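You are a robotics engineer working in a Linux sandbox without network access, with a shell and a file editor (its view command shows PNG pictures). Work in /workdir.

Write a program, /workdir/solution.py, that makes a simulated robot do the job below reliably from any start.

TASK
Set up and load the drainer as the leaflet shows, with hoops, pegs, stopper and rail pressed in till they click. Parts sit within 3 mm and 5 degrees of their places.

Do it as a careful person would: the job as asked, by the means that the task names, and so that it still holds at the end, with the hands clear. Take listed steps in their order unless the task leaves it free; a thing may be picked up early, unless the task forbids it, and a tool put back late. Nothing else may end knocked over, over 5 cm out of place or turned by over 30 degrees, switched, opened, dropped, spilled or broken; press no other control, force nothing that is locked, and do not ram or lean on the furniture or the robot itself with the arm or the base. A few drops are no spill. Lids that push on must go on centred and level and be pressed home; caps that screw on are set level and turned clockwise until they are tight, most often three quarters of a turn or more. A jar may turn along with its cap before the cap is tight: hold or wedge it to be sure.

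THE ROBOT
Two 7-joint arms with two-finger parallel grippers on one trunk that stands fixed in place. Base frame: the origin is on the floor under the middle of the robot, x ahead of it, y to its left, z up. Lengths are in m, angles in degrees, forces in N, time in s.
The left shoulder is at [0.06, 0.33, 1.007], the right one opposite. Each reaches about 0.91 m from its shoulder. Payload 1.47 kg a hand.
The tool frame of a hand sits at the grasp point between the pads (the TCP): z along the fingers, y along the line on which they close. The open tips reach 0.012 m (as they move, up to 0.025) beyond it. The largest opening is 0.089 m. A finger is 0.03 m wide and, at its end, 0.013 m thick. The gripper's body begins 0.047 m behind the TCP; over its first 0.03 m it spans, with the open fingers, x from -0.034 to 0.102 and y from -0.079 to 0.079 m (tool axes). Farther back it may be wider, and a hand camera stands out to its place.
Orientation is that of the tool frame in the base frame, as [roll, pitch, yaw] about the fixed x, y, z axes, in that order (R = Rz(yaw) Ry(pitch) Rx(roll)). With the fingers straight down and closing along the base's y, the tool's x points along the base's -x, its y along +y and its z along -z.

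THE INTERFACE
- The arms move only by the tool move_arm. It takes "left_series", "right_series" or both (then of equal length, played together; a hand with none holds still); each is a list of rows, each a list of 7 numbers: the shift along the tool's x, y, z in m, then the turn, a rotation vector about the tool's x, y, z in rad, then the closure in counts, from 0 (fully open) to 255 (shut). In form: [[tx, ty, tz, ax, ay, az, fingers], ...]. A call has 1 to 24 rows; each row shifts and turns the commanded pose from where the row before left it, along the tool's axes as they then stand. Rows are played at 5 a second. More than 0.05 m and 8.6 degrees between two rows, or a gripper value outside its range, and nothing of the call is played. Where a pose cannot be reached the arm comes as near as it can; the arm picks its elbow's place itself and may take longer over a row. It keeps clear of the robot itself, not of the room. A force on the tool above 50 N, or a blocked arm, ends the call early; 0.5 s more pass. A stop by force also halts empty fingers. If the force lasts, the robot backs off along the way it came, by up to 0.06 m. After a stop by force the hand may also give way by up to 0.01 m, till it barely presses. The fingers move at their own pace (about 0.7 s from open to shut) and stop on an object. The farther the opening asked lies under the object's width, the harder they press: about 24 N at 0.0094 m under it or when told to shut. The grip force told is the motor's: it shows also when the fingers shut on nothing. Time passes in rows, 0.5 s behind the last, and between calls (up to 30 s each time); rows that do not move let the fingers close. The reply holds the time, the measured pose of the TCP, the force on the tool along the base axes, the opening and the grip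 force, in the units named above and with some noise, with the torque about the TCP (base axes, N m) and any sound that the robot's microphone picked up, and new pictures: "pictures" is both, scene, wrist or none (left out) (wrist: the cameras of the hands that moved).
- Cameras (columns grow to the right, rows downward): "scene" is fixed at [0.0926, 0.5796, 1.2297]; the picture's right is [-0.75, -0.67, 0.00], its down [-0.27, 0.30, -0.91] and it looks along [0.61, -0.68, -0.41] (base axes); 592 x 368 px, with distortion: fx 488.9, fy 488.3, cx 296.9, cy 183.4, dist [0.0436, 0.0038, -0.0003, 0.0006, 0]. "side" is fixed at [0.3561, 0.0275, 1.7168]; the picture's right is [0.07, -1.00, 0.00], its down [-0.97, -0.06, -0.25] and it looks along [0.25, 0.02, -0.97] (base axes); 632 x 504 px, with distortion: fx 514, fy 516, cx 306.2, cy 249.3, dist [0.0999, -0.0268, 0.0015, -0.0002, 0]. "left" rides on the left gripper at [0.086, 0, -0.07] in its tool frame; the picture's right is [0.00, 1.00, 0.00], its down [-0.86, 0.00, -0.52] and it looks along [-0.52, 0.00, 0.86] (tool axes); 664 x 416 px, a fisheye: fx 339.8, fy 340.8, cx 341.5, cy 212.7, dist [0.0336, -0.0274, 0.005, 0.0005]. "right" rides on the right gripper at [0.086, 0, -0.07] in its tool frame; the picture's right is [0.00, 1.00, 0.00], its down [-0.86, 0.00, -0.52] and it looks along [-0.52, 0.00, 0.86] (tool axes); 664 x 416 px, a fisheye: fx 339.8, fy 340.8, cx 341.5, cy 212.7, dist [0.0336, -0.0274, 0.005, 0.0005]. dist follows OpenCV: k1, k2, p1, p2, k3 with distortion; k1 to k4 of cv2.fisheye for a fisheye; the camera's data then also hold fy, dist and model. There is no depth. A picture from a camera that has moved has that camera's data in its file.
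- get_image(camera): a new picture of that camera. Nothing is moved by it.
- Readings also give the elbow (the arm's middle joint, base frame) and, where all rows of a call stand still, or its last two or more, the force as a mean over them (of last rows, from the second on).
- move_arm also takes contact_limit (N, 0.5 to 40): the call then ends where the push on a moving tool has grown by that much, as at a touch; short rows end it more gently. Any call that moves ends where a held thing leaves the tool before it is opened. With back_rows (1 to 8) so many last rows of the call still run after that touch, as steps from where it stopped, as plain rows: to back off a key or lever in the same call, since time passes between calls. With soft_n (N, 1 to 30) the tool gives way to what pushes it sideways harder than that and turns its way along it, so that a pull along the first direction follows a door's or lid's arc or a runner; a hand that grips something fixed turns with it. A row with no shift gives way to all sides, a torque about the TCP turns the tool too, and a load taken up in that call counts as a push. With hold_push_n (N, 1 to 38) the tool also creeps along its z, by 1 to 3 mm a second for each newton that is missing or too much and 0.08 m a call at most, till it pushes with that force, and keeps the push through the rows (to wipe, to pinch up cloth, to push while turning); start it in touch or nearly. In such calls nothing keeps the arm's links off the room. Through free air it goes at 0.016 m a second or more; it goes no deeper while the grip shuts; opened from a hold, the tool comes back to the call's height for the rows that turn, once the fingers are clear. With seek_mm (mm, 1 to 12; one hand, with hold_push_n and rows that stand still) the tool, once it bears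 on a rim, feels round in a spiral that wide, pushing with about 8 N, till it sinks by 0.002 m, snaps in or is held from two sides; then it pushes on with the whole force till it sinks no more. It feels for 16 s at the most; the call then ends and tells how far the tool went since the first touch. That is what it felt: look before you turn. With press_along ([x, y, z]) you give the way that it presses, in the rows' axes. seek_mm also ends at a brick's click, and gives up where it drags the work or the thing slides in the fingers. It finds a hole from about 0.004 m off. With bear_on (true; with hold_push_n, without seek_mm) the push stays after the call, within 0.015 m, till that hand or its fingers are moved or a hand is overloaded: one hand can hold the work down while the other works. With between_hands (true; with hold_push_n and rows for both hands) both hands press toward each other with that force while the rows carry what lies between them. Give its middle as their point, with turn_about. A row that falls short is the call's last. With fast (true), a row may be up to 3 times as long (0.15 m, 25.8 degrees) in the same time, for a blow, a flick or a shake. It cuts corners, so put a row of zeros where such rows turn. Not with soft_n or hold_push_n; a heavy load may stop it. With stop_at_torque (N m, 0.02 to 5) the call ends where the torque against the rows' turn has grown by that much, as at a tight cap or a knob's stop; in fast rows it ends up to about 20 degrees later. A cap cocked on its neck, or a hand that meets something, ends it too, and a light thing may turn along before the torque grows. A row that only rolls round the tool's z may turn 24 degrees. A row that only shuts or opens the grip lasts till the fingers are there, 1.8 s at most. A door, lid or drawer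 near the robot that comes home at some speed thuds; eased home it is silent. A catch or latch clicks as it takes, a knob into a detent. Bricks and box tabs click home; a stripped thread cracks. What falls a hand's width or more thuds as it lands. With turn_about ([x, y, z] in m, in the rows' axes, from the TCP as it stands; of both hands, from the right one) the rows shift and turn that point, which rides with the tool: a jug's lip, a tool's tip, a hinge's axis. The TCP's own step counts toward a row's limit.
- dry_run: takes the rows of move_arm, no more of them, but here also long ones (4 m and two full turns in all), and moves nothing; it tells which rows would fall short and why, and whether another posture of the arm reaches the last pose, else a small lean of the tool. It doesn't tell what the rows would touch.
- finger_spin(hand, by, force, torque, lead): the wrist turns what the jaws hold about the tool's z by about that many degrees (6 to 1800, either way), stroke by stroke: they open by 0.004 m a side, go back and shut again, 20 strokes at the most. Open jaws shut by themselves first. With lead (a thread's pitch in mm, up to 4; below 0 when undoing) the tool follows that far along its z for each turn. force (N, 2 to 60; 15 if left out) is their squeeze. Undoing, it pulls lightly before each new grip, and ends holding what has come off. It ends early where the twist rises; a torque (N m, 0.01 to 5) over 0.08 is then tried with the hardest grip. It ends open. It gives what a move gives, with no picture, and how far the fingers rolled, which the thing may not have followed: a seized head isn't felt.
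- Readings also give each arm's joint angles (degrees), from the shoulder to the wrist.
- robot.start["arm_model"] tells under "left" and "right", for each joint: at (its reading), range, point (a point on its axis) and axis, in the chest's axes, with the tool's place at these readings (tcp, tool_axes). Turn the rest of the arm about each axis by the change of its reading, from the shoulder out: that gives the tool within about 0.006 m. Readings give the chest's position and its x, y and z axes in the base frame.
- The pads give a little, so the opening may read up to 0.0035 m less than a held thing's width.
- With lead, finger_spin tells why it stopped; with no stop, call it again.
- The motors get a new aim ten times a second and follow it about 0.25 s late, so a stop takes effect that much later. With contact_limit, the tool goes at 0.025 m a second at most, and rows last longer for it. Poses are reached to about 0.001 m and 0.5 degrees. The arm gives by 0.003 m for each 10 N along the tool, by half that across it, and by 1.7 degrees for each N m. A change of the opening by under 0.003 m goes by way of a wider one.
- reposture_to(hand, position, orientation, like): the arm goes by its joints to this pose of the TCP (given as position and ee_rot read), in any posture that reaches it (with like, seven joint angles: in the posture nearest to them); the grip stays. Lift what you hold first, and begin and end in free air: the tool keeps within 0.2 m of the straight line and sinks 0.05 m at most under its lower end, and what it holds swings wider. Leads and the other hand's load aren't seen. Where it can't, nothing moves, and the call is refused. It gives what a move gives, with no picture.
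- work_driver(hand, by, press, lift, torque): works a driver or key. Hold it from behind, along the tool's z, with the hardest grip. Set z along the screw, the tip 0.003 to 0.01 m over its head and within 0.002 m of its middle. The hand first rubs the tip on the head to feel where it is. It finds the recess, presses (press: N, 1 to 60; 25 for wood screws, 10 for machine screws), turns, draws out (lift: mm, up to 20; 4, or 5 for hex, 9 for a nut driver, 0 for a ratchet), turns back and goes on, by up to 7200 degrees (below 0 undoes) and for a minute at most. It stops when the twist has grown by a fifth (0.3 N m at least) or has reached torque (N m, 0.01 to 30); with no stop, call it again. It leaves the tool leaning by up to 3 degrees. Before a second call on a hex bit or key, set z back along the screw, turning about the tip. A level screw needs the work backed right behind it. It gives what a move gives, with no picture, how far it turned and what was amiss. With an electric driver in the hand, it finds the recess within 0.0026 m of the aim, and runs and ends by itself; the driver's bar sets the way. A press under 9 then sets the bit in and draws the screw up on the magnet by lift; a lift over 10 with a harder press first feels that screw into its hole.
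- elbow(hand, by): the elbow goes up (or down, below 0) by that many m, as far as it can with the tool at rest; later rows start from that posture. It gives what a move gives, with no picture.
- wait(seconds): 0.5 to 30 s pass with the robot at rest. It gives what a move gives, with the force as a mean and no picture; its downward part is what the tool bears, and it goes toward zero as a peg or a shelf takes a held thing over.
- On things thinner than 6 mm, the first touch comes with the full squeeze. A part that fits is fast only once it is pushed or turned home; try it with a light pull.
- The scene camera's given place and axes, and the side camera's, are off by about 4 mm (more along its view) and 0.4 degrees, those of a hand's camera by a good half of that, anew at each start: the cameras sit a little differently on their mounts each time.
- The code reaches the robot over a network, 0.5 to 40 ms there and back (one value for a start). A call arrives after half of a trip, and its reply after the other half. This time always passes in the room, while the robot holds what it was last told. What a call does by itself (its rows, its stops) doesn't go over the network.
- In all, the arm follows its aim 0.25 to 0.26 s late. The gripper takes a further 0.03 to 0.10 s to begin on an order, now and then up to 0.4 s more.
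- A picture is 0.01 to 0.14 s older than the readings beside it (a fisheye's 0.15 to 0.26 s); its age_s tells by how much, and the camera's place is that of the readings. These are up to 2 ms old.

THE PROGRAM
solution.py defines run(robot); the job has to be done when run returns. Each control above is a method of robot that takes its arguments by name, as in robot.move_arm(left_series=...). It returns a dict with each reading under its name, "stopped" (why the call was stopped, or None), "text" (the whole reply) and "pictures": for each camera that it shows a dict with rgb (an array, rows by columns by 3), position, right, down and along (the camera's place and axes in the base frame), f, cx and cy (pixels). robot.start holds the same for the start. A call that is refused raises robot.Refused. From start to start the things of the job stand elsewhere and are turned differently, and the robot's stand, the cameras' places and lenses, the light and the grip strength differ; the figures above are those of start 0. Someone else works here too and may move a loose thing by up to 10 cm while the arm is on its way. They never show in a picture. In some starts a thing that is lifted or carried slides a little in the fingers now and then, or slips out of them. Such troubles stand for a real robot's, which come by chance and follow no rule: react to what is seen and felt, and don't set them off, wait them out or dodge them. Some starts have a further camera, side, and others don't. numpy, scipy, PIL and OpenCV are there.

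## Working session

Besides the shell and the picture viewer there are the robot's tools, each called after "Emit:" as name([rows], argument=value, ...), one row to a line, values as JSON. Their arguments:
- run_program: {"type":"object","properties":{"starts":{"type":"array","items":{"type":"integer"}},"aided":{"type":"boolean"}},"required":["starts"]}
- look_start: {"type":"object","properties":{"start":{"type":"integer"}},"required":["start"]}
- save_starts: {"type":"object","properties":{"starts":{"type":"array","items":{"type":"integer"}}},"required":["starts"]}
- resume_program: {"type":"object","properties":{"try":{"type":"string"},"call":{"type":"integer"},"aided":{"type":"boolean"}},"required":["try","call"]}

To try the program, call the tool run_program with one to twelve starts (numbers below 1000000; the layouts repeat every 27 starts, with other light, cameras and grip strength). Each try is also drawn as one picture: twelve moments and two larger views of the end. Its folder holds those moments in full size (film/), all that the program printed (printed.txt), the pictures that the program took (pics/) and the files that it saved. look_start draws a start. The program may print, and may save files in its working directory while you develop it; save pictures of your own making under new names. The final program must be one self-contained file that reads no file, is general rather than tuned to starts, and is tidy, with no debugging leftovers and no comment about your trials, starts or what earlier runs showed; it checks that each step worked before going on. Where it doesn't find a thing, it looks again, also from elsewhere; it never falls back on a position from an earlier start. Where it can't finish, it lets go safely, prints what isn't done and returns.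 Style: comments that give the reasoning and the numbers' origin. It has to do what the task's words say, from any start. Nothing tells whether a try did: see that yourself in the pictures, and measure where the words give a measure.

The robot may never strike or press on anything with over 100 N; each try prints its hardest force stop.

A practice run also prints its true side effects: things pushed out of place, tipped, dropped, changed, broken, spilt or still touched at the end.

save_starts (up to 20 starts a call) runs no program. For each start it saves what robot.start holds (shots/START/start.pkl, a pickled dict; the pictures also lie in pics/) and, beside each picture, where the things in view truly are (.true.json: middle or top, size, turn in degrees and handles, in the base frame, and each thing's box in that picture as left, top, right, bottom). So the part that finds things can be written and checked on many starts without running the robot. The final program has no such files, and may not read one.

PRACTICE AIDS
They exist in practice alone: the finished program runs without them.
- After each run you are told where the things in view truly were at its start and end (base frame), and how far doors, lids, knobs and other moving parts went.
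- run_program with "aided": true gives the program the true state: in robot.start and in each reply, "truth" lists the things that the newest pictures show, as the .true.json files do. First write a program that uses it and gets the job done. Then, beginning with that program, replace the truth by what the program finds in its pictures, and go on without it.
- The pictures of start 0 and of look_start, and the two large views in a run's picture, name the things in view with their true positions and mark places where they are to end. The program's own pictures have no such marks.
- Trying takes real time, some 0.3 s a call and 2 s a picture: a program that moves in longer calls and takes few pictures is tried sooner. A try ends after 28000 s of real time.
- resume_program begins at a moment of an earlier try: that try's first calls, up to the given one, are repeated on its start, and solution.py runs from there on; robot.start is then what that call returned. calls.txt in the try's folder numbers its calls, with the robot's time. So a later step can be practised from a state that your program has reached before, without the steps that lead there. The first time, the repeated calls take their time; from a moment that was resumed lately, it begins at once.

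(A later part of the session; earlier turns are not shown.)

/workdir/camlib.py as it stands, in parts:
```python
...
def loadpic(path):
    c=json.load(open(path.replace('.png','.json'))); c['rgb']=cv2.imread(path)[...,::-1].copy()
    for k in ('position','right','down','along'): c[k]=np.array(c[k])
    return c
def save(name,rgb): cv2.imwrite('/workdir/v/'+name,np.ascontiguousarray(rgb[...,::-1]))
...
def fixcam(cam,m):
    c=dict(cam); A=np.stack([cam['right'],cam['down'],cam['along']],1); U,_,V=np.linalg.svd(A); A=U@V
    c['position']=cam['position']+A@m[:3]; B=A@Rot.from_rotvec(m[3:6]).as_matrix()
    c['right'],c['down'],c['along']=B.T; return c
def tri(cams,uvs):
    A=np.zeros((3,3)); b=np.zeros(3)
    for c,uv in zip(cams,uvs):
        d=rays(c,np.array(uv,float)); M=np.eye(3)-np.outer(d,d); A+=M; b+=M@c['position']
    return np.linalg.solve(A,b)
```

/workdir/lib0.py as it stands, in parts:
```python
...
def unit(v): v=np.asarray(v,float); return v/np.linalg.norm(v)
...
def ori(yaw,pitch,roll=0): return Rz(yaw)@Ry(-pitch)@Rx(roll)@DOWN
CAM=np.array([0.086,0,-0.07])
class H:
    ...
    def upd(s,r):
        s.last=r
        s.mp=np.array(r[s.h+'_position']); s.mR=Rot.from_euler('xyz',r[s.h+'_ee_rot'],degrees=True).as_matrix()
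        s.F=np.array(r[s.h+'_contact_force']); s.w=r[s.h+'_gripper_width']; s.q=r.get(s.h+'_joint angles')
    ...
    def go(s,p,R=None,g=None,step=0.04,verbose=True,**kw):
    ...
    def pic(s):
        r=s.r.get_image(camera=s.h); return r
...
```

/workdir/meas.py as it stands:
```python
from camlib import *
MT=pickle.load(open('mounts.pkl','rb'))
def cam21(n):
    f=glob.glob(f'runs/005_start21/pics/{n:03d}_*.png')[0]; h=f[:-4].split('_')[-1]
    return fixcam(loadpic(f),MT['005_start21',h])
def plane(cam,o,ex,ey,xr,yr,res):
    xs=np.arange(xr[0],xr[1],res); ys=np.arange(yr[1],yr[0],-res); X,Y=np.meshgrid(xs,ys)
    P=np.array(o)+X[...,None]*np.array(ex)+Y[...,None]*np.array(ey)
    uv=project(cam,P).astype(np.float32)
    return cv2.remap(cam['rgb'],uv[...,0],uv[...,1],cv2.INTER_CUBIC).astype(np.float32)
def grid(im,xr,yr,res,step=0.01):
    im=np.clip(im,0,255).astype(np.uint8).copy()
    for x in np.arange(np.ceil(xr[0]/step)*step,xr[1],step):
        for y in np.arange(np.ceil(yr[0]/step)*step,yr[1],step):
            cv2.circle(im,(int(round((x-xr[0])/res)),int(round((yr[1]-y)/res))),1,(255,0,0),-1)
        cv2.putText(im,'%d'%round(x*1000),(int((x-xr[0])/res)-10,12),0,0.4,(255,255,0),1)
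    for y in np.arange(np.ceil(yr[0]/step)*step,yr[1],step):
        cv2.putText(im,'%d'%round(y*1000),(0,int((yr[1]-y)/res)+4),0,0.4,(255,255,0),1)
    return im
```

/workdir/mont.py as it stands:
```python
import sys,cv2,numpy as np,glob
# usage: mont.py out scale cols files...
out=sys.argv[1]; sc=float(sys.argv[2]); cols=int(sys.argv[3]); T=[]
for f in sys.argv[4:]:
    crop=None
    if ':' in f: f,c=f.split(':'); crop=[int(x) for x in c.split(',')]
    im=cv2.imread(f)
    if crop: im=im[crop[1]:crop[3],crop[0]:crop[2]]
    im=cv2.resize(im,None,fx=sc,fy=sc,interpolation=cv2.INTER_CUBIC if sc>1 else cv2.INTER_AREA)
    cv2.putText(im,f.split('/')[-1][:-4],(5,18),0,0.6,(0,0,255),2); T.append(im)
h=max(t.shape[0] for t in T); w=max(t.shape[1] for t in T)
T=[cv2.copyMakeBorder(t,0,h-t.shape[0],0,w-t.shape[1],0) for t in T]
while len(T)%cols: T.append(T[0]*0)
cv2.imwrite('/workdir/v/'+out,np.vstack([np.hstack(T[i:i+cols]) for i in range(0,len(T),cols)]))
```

```bash
cd /workdir; cat >> lib0.py <<'E'
def rotm(a,t):
    K=np.array([[0,-a[2],a[1]],[a[2],0,-a[0]],[-a[1],a[0],0]]); return np.eye(3)+np.sin(t)*K+(1-np.cos(t))*K@K
class Arm:
    def __init__(s,start,hand):
        m=start['arm_model'][hand]; s.at=np.radians(m['at']); s.rng=np.radians(m['range'])
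        c=np.array(start['chest position']); s.pt=np.array(m['point'])+c; s.ax=np.array([unit(a) for a in m['axis']])
        s.tcp=np.array(m['tcp'])+c; s.R0=np.array(m['tool_axes']).T
    def fk(s,q):
        R=np.eye(3); t=np.zeros(3); P=[];A=[]
        for i in range(7):
            P.append(R@s.pt[i]+t); A.append(R@s.ax[i])
            r=rotm(s.ax[i],q[i]-s.at[i]); t=t+R@(s.pt[i]-r@s.pt[i]); R=R@r
        return R@s.tcp+t,R@s.R0,np.array(P),np.array(A)
    def ik(s,p,R,q,it=60):
        q=q.copy()
        for _ in range(it):
            pp,RR,P,A=s.fk(q); e=np.r_[p-pp,0.3*Rot.from_matrix(R@RR.T).as_rotvec()]
            if np.linalg.norm(e)<2e-4: break
            J=np.vstack([np.cross(A,pp-P).T,0.3*A.T]); dq=J.T@np.linalg.solve(J@J.T+1e-4*np.eye(6),e)
            q=np.clip(q+dq/max(1,np.abs(dq).max()/0.3),s.rng[:,0],s.rng[:,1])
        return q,np.linalg.norm(e)
    def best(s,p,R):
        rng=np.random.default_rng(0); B=None
        for k in range(25):
            q0=np.radians([0,20,0,100,0,40,0])+rng.normal(size=7)*np.radians([20,10,30,10,80,50,90])*(k>0)
            q,e=s.ik(np.array(p),R,np.clip(q0,s.rng[:,0],s.rng[:,1]))
            if e>5e-4: continue
            c=(((q-s.rng.mean(1))/np.diff(s.rng).ravel()*2)**4).sum()-s.fk(q)[2][3,2]
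            if B is None or c<B[0]: B=(c,q)
        return None if B is None else np.degrees(B[1])
def jump(A,p,R):
    q=Arm(A.r.start,A.h).best(p,R); assert q is not None,(p,R)
    r=A.r.reposture_to(hand=A.h,position=[float(x) for x in p],orientation=[float(x) for x in Rot.from_matrix(R).as_euler('xyz',degrees=True)],like=[float(x) for x in q])
    A.upd(r); A.p,A.R=np.array(p,float),R; print('jump',A.h,np.round(p,3),q.round(),A.q,r['stopped'],r['time_s'])
def grip(A,g,n=4,**kw):
    A.g=g; r=A.r.move_arm(**{A.h+'_series':[[0,0,0,0,0,0,g]]*n},**kw); A.upd(r); print('grip',g,'w',A.w,'gf',r[A.h+'_grasp_force'],'F',A.F,r['stopped'],r['time_s']); return r
E
cat > e3.py <<'E'
def run(robot):
    R=H(robot,'right'); L=H(robot,'left')
    L.go([0.40,0.35,1.10])
    jump(R,[0.45,-0.13,1.05],ori(0,0))
    # left camera looks level toward -y, from under its hand
    RL=ori(90,-59); c=np.array([0.45,0.17,1.13])
    jump(L,c-RL@CAM,RL)
    for yaw in (0,90):
        R.go(R.p,ori(yaw,0))
        for g in (0,80,160,215,255):
            r=grip(R,g); robot.wait(seconds=0.5); L.pic(); print('POSE',yaw,g,R.mp.tolist(),r['right_ee_rot'],R.w)
            if yaw==0: R.pic()
        grip(R,0)
    R.go([0.45,-0.25,1.0]); L.pic(); print('POSE',90,0,R.mp.tolist(),R.last['right_ee_rot'],R.w)
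    R.go(R.p,ori(0,0)); L.pic(); print('POSE',0,0,R.mp.tolist(),R.last['right_ee_rot'],R.w)
    # saucer and glass profiles from the front
    jump(L,[0.45,0.30,1.05],ori(0,31))
    y0=-0.005
    for c,o in (([0.716,y0+0.196,1.0],(0,31)),([0.60,y0+0.196,0.98],(0,70)),([0.45,y0+0.19,0.93],(0,20))):
        Rm=ori(*o); p=np.array(c)-Rm@CAM
        if o[1]==20: Rm=ori(180,-10); p=np.array(c)-Rm@CAM
        jump(L,[p[0],p[1],1.05],Rm); L.go(p); robot.wait(seconds=0.5); L.pic(); L.go([p[0],p[1],1.05])
    jump(L,[0.45,0.35,1.05],ori(0,31))
    for c,o in (([0.615,-0.298,0.965],(-70,31)),([0.615,-0.298,0.965],(20,31)),([0.622,-0.318,0.965],(20,31)),([0.608,-0.278,0.965],(20,31)),([0.614,-0.195,0.94],(0,31)),([0.55,-0.195,0.93],(0,40)),([0.77,y0-0.1,0.96],(0,45))):
        Rm=ori(*o); p=np.array(c)-Rm@CAM
        jump(R,[p[0],p[1],1.02],Rm); R.go(p); robot.wait(seconds=0.5); R.pic(); R.go([p[0],p[1],1.02])
    # low views from in front of the table
    Rm=ori(180,-50)
    for c in ([0.40,-0.10,0.775],[0.42,-0.19,0.775],[0.42,-0.235,0.79]):
        p=np.array(c)-Rm@CAM
        if c[1]==-0.10: jump(R,[p[0],p[1],1.0],Rm)
        R.go(p); robot.wait(seconds=0.5); R.pic()
E
cat lib0.py e3.py > solution.py; python3 -c "
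from lib0 import *
for o in ((90,-59),(180,-50),(180,-10)):
    R=ori(*o); print(R.round(2), R@unit([-0.52,0,0.86]), -R@CAM)
"
```

```text
[[ 0.    1.   -0.  ]
 [ 0.52 -0.   -0.86]
 [-0.86  0.   -0.52]] [-2.22043747e-16 -9.99996135e-01  2.78038460e-03] [-2.31581388e-17 -1.04294985e-01  3.76637226e-02]
[[-0.64  0.    0.77]
 [ 0.    1.   -0.  ]
 [-0.77  0.   -0.64]] [ 9.88119471e-01 -1.21009735e-16 -1.53687707e-01] [ 1.08902845e-01 -1.33367521e-17  2.08846894e-02]
[[-0.98  0.    0.17]
 [ 0.    1.   -0.  ]
 [-0.17  0.   -0.98]] [ 6.58154876e-01 -8.06007262e-17 -7.52882567e-01] [ 9.68488392e-02 -1.18605621e-17 -5.40027994e-02]
```

```bash
cd /workdir; sed -i 's/\[0.40,-0.10,0.775\],\[0.42,-0.19,0.775\],\[0.42,-0.235,0.79\]/[0.385,-0.10,0.78],[0.40,-0.19,0.78],[0.40,-0.235,0.81]/' e3.py; cat lib0.py e3.py > solution.py
```

```text
(no output)
```

Emit:
run_program(starts=[21])

```text
start 21: the program ran to its end; ended at 131 s after 108 calls; force stops 0; side effects: none; picture: runs/006_start21/film.png
truly, at the start (base frame, m): drainer base middle [0.701, -0.005, 0.767], turned -90.0 degrees; hooked cutlery cup middle [0.615, -0.298, 0.796], turned -70.0 degrees; cup divider middle [0.614, -0.195, 0.756], turned -172.0 degrees; saucer middle [0.716, 0.191, 0.813], turned -90.0 degrees; saucer middle [0.716, 0.256, 0.813], turned -90.0 degrees; amber tea glass middle [0.571, 0.185, 0.788], turned -90.0 degrees; amber tea glass middle [0.571, 0.275, 0.788], turned -90.0 degrees; saucer hoop middle [0.561, 0.105, 0.791], turned -90.0 degrees; saucer hoop middle [0.561, 0.06, 0.791], turned -90.0 degrees; saucer hoop middle [0.561, 0.015, 0.791], turned -90.0 degrees; orange peg middle [0.561, -0.035, 0.781], turned -90.0 degrees; orange peg middle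 [0.561, -0.08, 0.781], turned -90.0 degrees; black drain stopper middle [0.525, -0.093, 0.764], turned -109.0 degrees; steel rail middle [0.711, -0.19, 0.812], turned -90.0 degrees; brown parts board middle [0.656, -0.005, 0.778], turned -90.0 degrees
truly, at the end (base frame, m): drainer base middle [0.701, -0.005, 0.767], turned -90.0 degrees; hooked cutlery cup middle [0.615, -0.298, 0.796], turned -70.0 degrees; cup divider middle [0.614, -0.195, 0.756], turned -172.0 degrees; saucer middle [0.716, 0.191, 0.813], turned -90.0 degrees; saucer middle [0.716, 0.256, 0.813], turned -90.0 degrees; amber tea glass middle [0.571, 0.185, 0.788], turned -90.0 degrees; amber tea glass middle [0.571, 0.275, 0.788], turned -90.0 degrees; saucer hoop middle [0.561, 0.105, 0.791], turned -90.0 degrees; saucer hoop middle [0.561, 0.06, 0.791], turned -90.0 degrees; saucer hoop middle [0.561, 0.015, 0.791], turned -90.0 degrees; orange peg middle [0.561, -0.035, 0.781], turned -90.0 degrees; orange peg middle [0.561, -0.08, 0.781], turned -90.0 degrees; black drain stopper middle [0.525, -0.093, 0.764], turned -109.0 degrees; steel rail middle [0.711, -0.19, 0.812], turned -90.0 degrees; brown parts board middle [0.656, -0.005, 0.778], turned -90.0 degrees; yellow dish cloth middle [0.746, -0.464, 0.762]
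t 96.7
jump right [ 0.573 -0.291  1.02 ] [ -8. -12.  10. 132.  21.  32. -33.] [-4.5, -11.5, 6.6, 131.7, 20.0, 31.5, -32.3] None 98.0
right go [ 0.5726 -0.2909  0.8607] err mm [-0.6 -0.4 -0.5] deg [0.08 0.03 0.05] F [-0.6  0.4  0.5] w 0.0888 q [-0.5, 6.8, 8.7, 138.7, 52.0, 6.8, -62.6] None t 99.3
right go [ 0.5726 -0.2909  1.02  ] err mm [-0.6  1.3  0.6] deg [-0.03  0.09  0.  ] F [-0.2  0.7 -0.8] w 0.0888 q [-6.6, -11.8, 8.6, 131.8, 20.7, 31.7, -32.6] None t 101.7
jump right [ 0.576 -0.195  1.02 ] [ 14.  -8.   3. 128. -16.  30.  28.] [12.3, -8.0, 4.0, 128.5, -15.1, 30.3, 27.5] None 104.1
right go [ 0.5763 -0.195   0.8357] err mm [-0.8  2.8 -1.7] deg [0.09 0.1  0.05] F [-0.7 -0.1 -0.3] w 0.0888 q [16.2, 14.1, -6.2, 133.3, -60.2, 4.4, 69.6] None t 105.7
right go [ 0.5763 -0.195   1.02  ] err mm [-1.2 -1.3  0.2] deg [0.09 0.1  0.05] F [-0.8  0.6 -0.1] w 0.0888 q [10.0, -8.2, 6.2, 128.7, -14.5, 30.4, 27.0] None t 108.3
jump right [ 0.529 -0.195  1.02 ] [ 17. -19.  -0. 143. -33.  20.  44.] [17.1, -19.2, -0.1, 143.1, -32.7, 20.5, 44.3] None 109.6
right go [ 0.5291 -0.195   0.8211] err mm [-0.9  0.9  0. ] deg [ 0.08 -0.   -0.04] F [ 0.4 -0.3 -0.1] w 0.0888 q [-4.0, 10.6, 17.2, 136.8, -121.2, 12.5, 129.9] None t 111.3
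right go [ 0.5291 -0.195   1.02  ] err mm [-0.6  0.9 -0.6] deg [-0.   0.1 -0. ] F [ 1.  -0.1 -0.2] w 0.0888 q [16.2, -19.1, 0.9, 143.1, -32.2, 20.3, 44.0] None t 113.9
jump right [ 0.759 -0.105  1.02 ] [ 28.  26. -10.  92. -27.  21.  42.] [26.6, 26.4, -9.0, 91.8, -28.1, 21.7, 42.6] None 116.4
right go [ 0.7587 -0.105   0.8497] err mm [-1.8  0.2 -1.8] deg [ 0.07  0.1  -0.03] F [ 0.2 -0.8 -0.7] w 0.0888 q [36.2, 43.5, -24.3, 96.3, -36.3, 0.9, 60.6] None t 118.1
right go [ 0.7587 -0.105   1.02  ] err mm [-0.3 -0.3 -0.5] deg [ 0.14  0.1  -0.06] F [-1.   0.3 -0.2] w 0.0888 q [27.0, 26.3, -9.5, 92.1, -27.8, 21.4, 42.4] None t 120.8
jump right [ 0.494 -0.1    1.   ] [ 28. -16.   3. 143. -71.  24. -88.] [28.6, -16.2, 2.9, 142.8, -72.0, 24.1, -87.5] None 124.6
right go [ 0.4939 -0.1     0.8009] err mm [-2.7  2.2  0.7] deg [ 0.13 -0.    0.05] F [-0.5 -0.2 -0.6] w 0.0888 q [26.6, 13.4, 7.7, 139.7, -122.1, 31.9, -31.4] None t 126.1
right go [ 0.5089 -0.19    0.8009] err mm [-2.  -0.2  0.9] deg [0.13 0.1  0.05] F [-0.5 -0.3 -0.2] w 0.0888 q [17.4, 9.8, 2.8, 143.7, -143.1, 26.4, -20.9] None t 128.3
right go [ 0.5089 -0.235   0.8309] err mm [-1.3 -0.5  1.7] deg [0.13 0.2  0.15] F [ 0.3 -0.2  0.1] w 0.0888 q [13.0, 2.8, -0.3, 145.5, -150.9, 19.8, -19.4] None t 130.2
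```

```bash
cd /workdir; grep -E "POSE|grip" runs/006_start21/printed.txt | cut -c1-150; P=runs/006_start21/pics; ls $P/*.png | sed 's/.*\///' | tr '\n' ' '; cat > /tmp/t.py <<'E'
import sys; sys.path.insert(0,'/workdir')
from meas import *
fs=sorted(glob.glob('runs/006_start21/pics/*_left.png'))[1:]
ps=[l.split(' ',3) for l in open('runs/006_start21/printed.txt') if l.startswith('POSE')]
T=[]
for i in (0,3,5,7,8,9):
    c=fixcam(loadpic(fs[i]),MT['005_start21','left']); p,e,w=eval(ps[i][3].replace('] [','],[').replace('] ','],'))
    R=Rot.from_euler('xyz',e,degrees=True).as_matrix()
    xr=(-0.13,0.13); yr=(-0.04,0.2); res=0.0004
    T.append(grid(plane(c,p,R[:,0] if ps[i][1]=='0' else R[:,1],-R[:,2],xr,yr,res)*1.4,xr,yr,res,0.02))
save('a.png',np.vstack([np.hstack(T[:3]),np.hstack(T[3:])]))
E
python3 /tmp/t.py
```

```text
grip 0 w 0.0886 gf 0.0 F [-0.1  0.5 -0.7] None 14.0
POSE 0 0 [0.4497, -0.1298, 1.0499] [179.9, 0.1, 0.2] 0.0886
grip 80 w 0.0609 gf 0.1 F [-0.4  0.4 -0.3] None 16.8
POSE 0 80 [0.4497, -0.1298, 1.0499] [179.9, 0.1, 0.2] 0.0609
grip 160 w 0.0327 gf 0.1 F [-0.8 -0.1 -0.2] None 19.6
POSE 0 160 [0.4497, -0.1298, 1.0499] [179.9, 0.1, 0.2] 0.0327
grip 215 w 0.0138 gf 0.1 F [ 0.2 -1.1  0. ] None 22.2
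POSE 0 215 [0.4497, -0.1298, 1.0499] [179.9, 0.1, 0.2] 0.0138
grip 255 w 0.0 gf 21.9 F [-0.3 -0.7  0.7] None 24.8
POSE 0 255 [0.4497, -0.1298, 1.0499] [179.9, 0.1, 0.2] 0.0
grip 0 w 0.0889 gf 0.1 F [-0.2  0.7  0.2] None 28.2
grip 0 w 0.0889 gf 0.0 F [ 0.8  0.  -0.4] None 32.5
POSE 90 0 [0.4498, -0.1301, 1.0498] [179.8, 0.1, 90.1] 0.0889
grip 80 w 0.0608 gf 0.1 F [-0.4 -0.5 -0.4] None 35.2
POSE 90 80 [0.4498, -0.1301, 1.0497] [179.8, 0.1, 90.1] 0.0608
grip 160 w 0.0327 gf 0.0 F [ 0.2  0.4 -0.2] None 37.8
POSE 90 160 [0.4498, -0.1301, 1.0497] [179.8, 0.1, 90.1] 0.0327
grip 215 w 0.014 gf 0.0 F [ 0.4 -0.6 -0.3] None 40.3
POSE 90 215 [0.4497, -0.1299, 1.0497] [179.8, 0.1, 90.1] 0.014
grip 255 w 0.0001 gf 22.0 F [ 1.1 -0.3 -0.2] None 42.9
POSE 90 255 [0.4496, -0.1299, 1.0497] [179.8, 0.1, 90.1] 0.0001
grip 0 w 0.0888 gf 0.0 F [-0.8  0.1  0.5] None 46.3
POSE 90 0 [0.4511, -0.2511, 0.9999] [179.8, -0.1, 90.1] 0.0888
POSE 0 0 [0.4501, -0.2499, 1.0004] [179.9, 0.0, 0.0] 0.0888
000_left.png 000_right.png 000_scene.png 000_side.png 009_left.png 010_right.png 014_left.png 015_right.png 018_left.png 019_right.png 023_left.png 024_right.png 027_left.png 028_right.png 034_left.png 038_left.png 041_left.png 045_left.png 048_left.png 052_left.png 054_left.png 060_left.png 067_left.png 073_left.png 081_right.png 087_right.png 093_right.png 098_right.png 104_right.png 110_right.png 116_right.png 122_right.png 125_right.png 129_right.png 
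```

View /workdir/v/a.png

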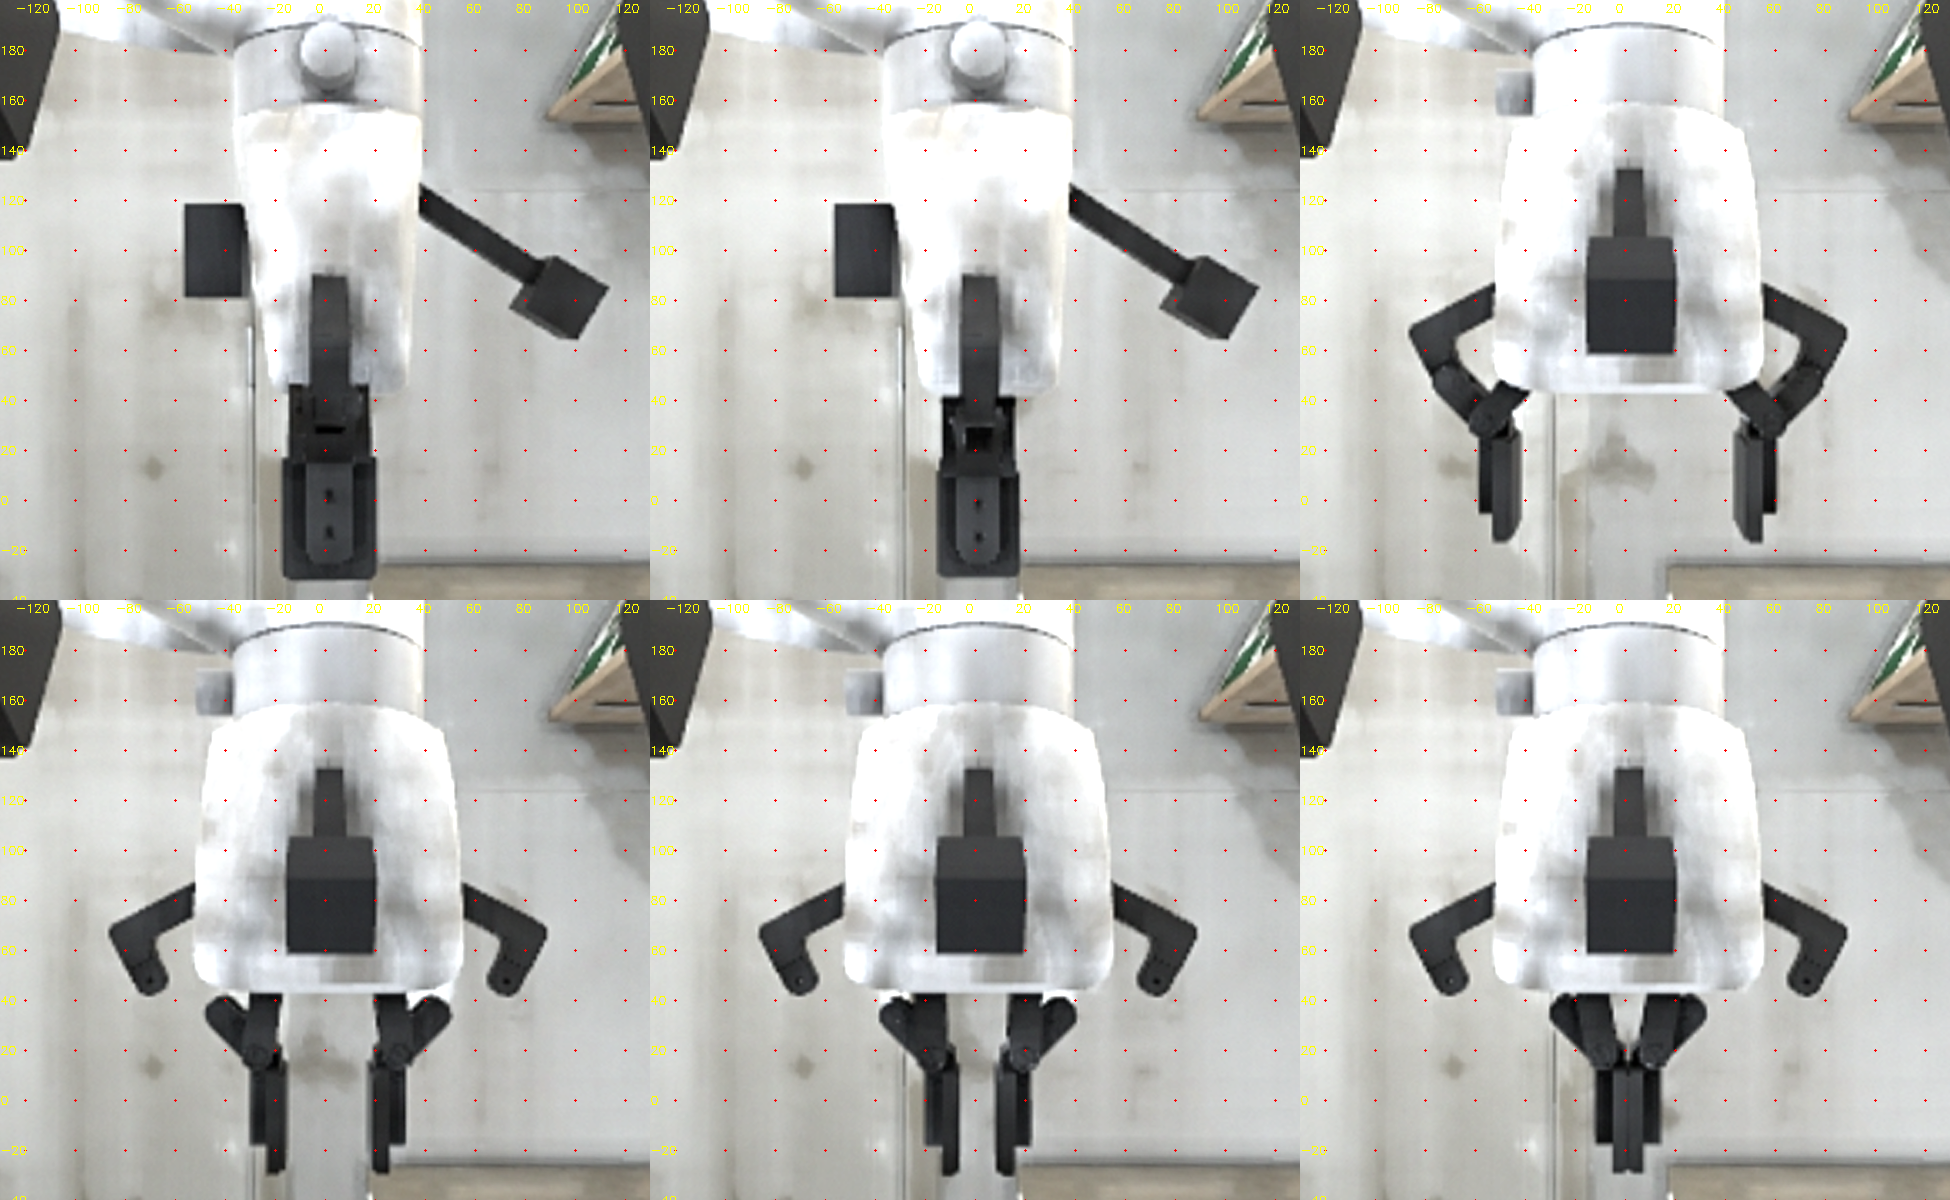

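```bash
cd /workdir; P=runs/006_start21/pics; python3 mont.py a.png 2.0 3 $P/081_right.png:190,80,490,340 $P/087_right.png:190,80,490,340 $P/093_right.png:190,80,490,340 $P/104_right.png:200,80,500,340 $P/122_right.png:200,50,500,310 $P/125_right.png:200,50,500,310 $P/060_left.png:190,60,490,380 $P/073_left.png:190,50,490,370 $P/116_right.png:170,0,470,260
```

```text
(no output)
```

View /workdir/v/a.png

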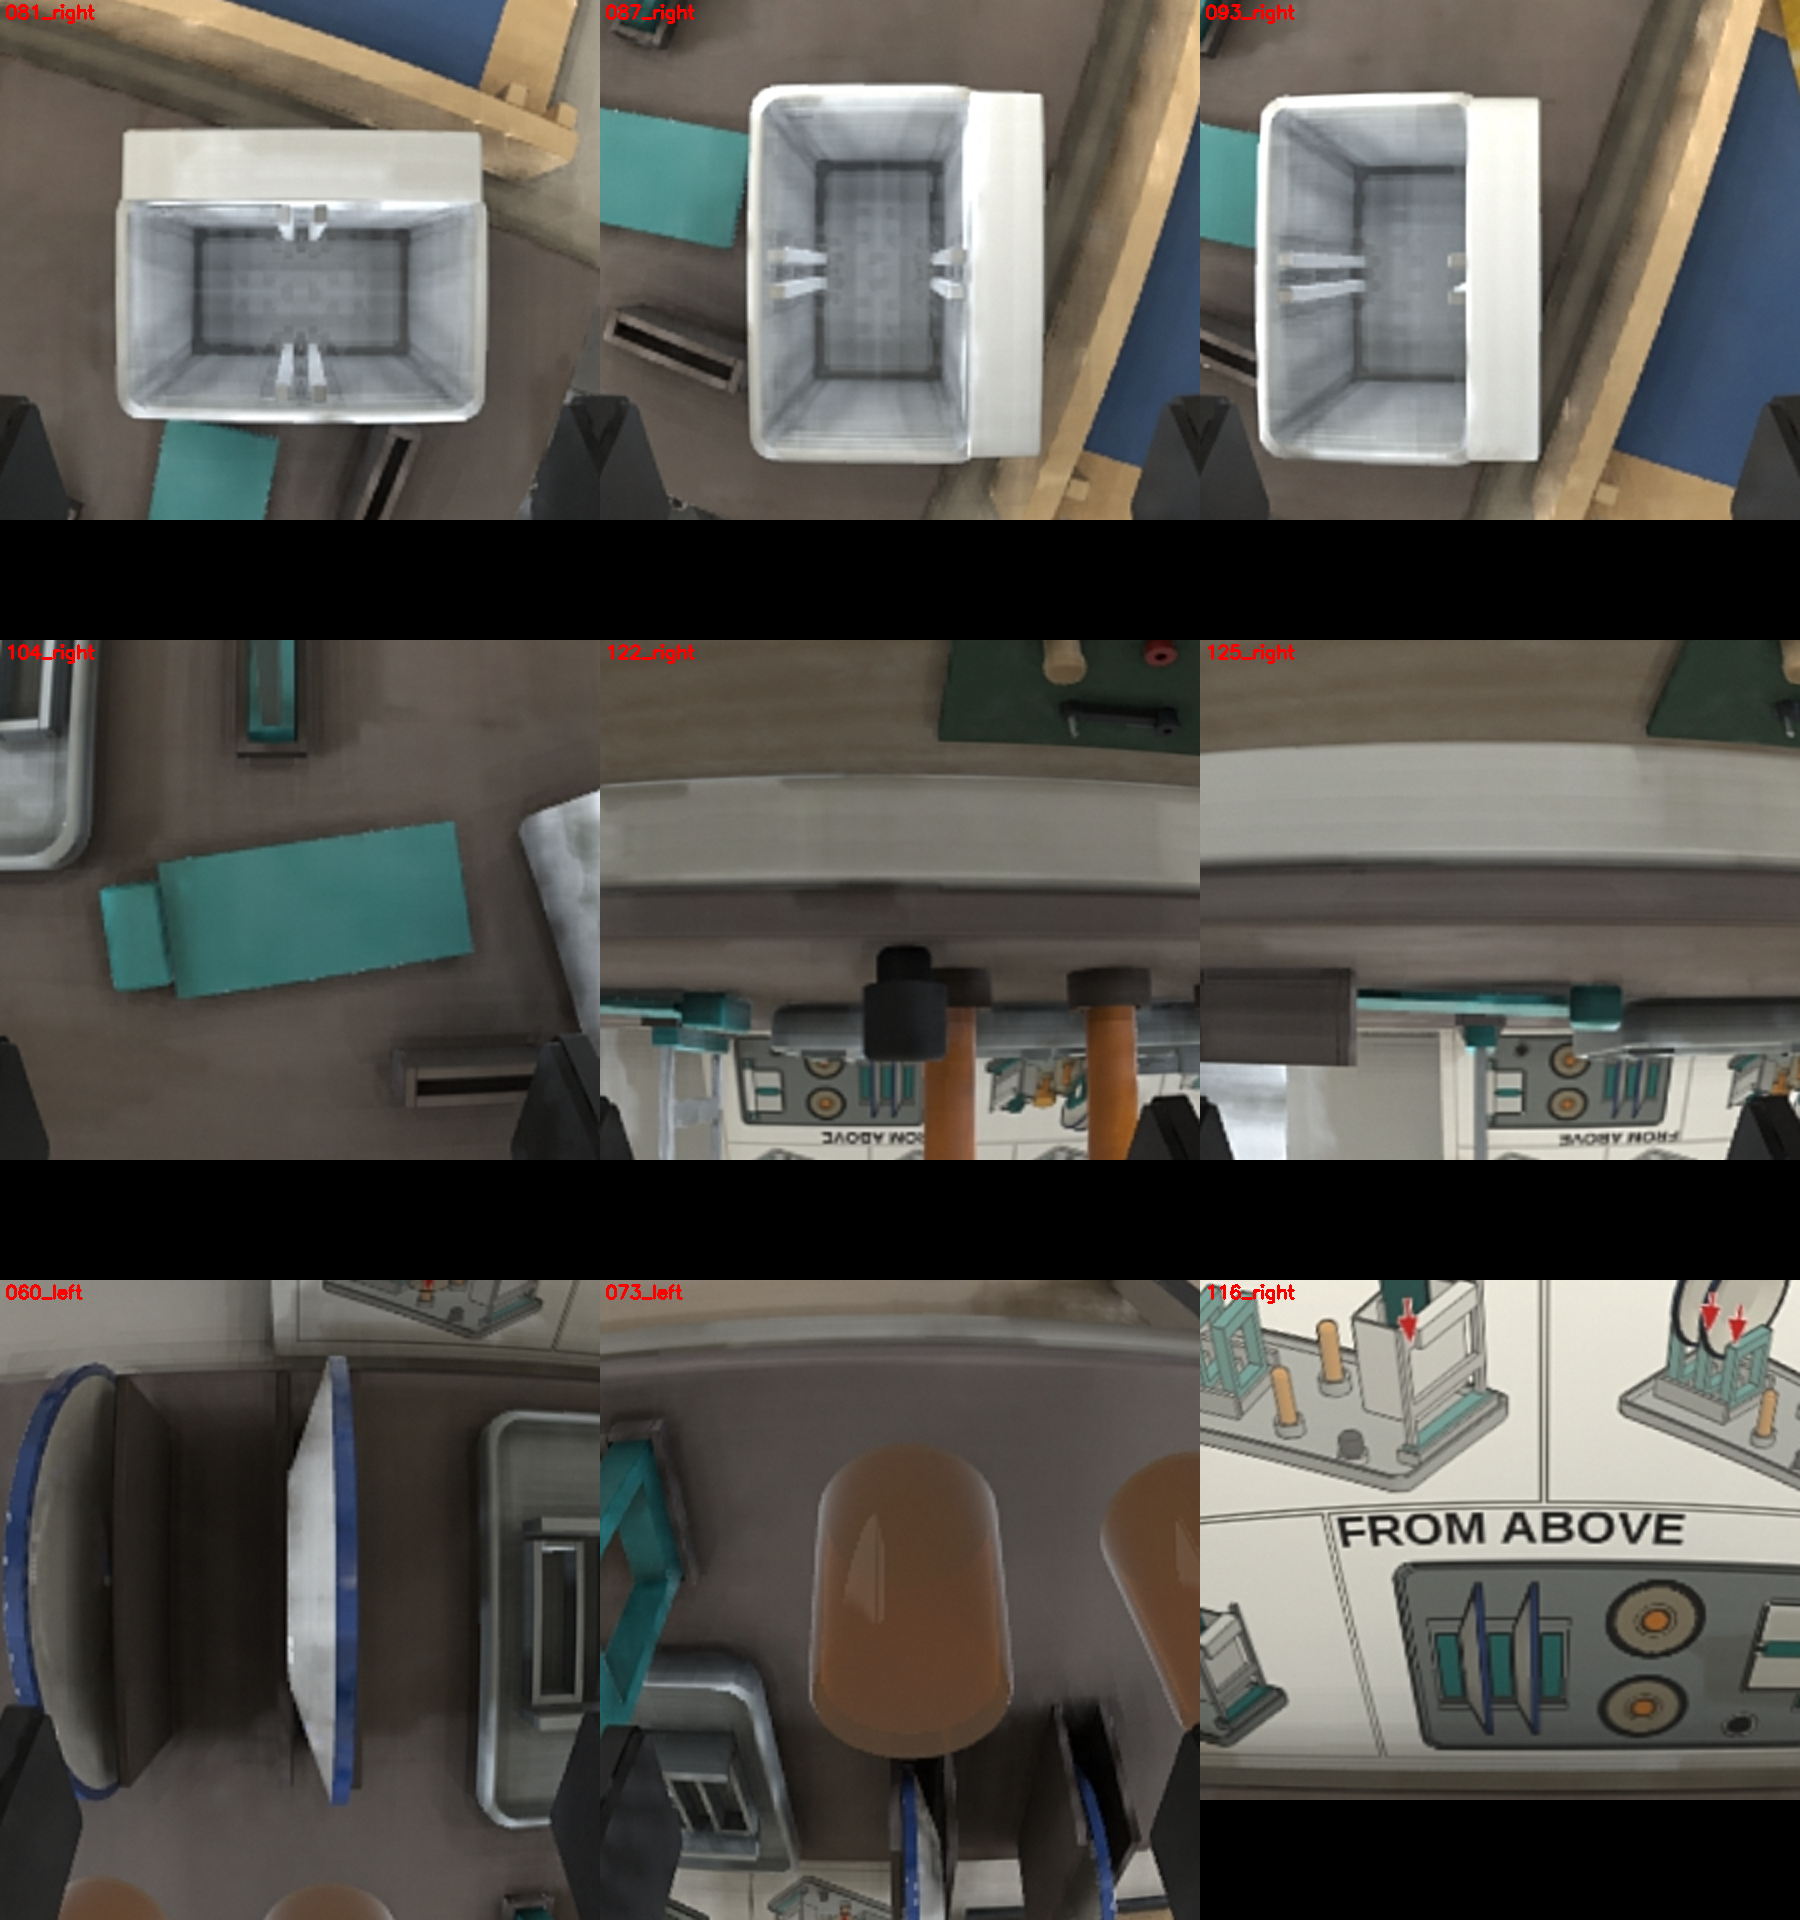

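```bash
cd /workdir; cat >> meas.py <<'E'
def cam6(n):
    f=glob.glob(f'runs/006_start21/pics/{n:03d}_*.png')[0]; h=f[:-4].split('_')[-1]
    return fixcam(loadpic(f),MT['005_start21',h])
E
cat > /tmp/t.py <<'E'
import sys; sys.path.insert(0,'/workdir')
from meas import *
a=np.radians(-70); ex=np.array([np.cos(a),np.sin(a),0]); ey=np.array([-np.sin(a),np.cos(a),0]); o=np.array([0.615,-0.298,0.752])
def sweep(C,o,ex,ey,n,xr,yr,ds):
    sc=[]
    for d in ds:
        I=np.array([plane(c,np.array(o)+d*np.array(n),ex,ey,xr,yr,0.0002).mean(2) for c in C]); I-=I.mean((1,2),keepdims=True); I/=I.std((1,2),keepdims=True)+1e-6
        m=I.mean(0); sc.append((np.gradient(m)[0]**2+np.gradient(m)[1]**2).mean())
    return ds[np.argmax(sc)].round(4)
# triangulate rib top, hook corners
def px(n,x,y,x0,y0,ox,oy): return cam6(n),((x-ox)/2+x0-0.25,(y-oy)/2+y0-0.25)
def loc(P): d=P-o; return (np.array([d@ex,d@ey,d[2]])*1000).round(1)
print('rib',loc(tri(*zip(px(87,777,257,190,80,600,0),px(93,1287,260,190,80,1200,0)))))
print('rib',loc(tri(*zip(px(87,777,291,190,80,600,0),px(93,1287,294,190,80,1200,0)))))
print('hook',loc(tri(*zip(px(87,1042,94,190,80,600,0),px(93,1540,98,190,80,1200,0)))))
print('floor',loc(tri(*zip(px(87,817,162,190,80,600,0),px(93,1355,167,190,80,1200,0)))))
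res=0.00015; T=[]
xr=(-0.045,0.045); yr=(-0.045,0.045)
for z in (0.079,0.085): T.append(grid(plane(cam6(87),o+[0,0,z],ex,ey,xr,yr,res),xr,yr,res,0.005)[:600,:600])
xr=(-0.03,0.06); yr=(-0.02,0.07)
T.append(grid(plane(cam6(122),[0.525,-0.093,0.752],[0,1,0],[0,0,1],xr,yr,res)*2,xr,yr,res,0.005)[:600,:600])
A=np.hstack(T); T=[]; res=0.0002
a=np.radians(-172); ex=np.array([np.cos(a),np.sin(a),0]); ey=np.array([-np.sin(a),np.cos(a),0])
xr=(-0.06,0.06); yr=(-0.06,0.06)
T.append(grid(plane(cam6(104),[0.614,-0.195,0.758],ey,ex,xr,yr,res),xr,yr,res)[:600,:600])
T.append(grid(plane(cam6(125),np.array([0.614,-0.195,0.752])+0.018*ex,ey,[0,0,1],xr,yr,res)*1.5,xr,yr,res)[:600,:600])
T.append(grid(plane(cam6(129),[0.556,-0.245,0.752],[0,1,0],[0,0,1],xr,yr,res)*2,xr,yr,res)[:600,:600])
B=np.hstack(T); T=[]
xr=(-0.06,0.06); yr=(-0.04,0.08)
T.append(grid(plane(cam6(60),[0.7165,0.191,0.828],[0,-1,0],[1,0,0],xr,yr,res)*1.5,xr,yr,res)[:600,:600])
yr=(-0.02,0.10)
T.append(grid(plane(cam6(73),[0.5715,0.185,0.752],[0,-1,0],[0,0,1],xr,yr,res)*1.5,xr,yr,res)[:600,:600])
T.append(grid(plane(cam21(308),[0.5615,0.105-0.006,0.752],[1,0,0],[0,0,1],xr,yr,res)*1.5,xr,yr,res)[:600,:600])
save('a.png',np.vstack([A,B,np.hstack(T)]))
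E
python3 /tmp/t.py
```

```text
rib [-23.7   4.5  75.9]
rib [-23.7  -2.6  76.1]
hook [28.9 36.  84.6]
floor [-24.5  34.1   6.9]
```

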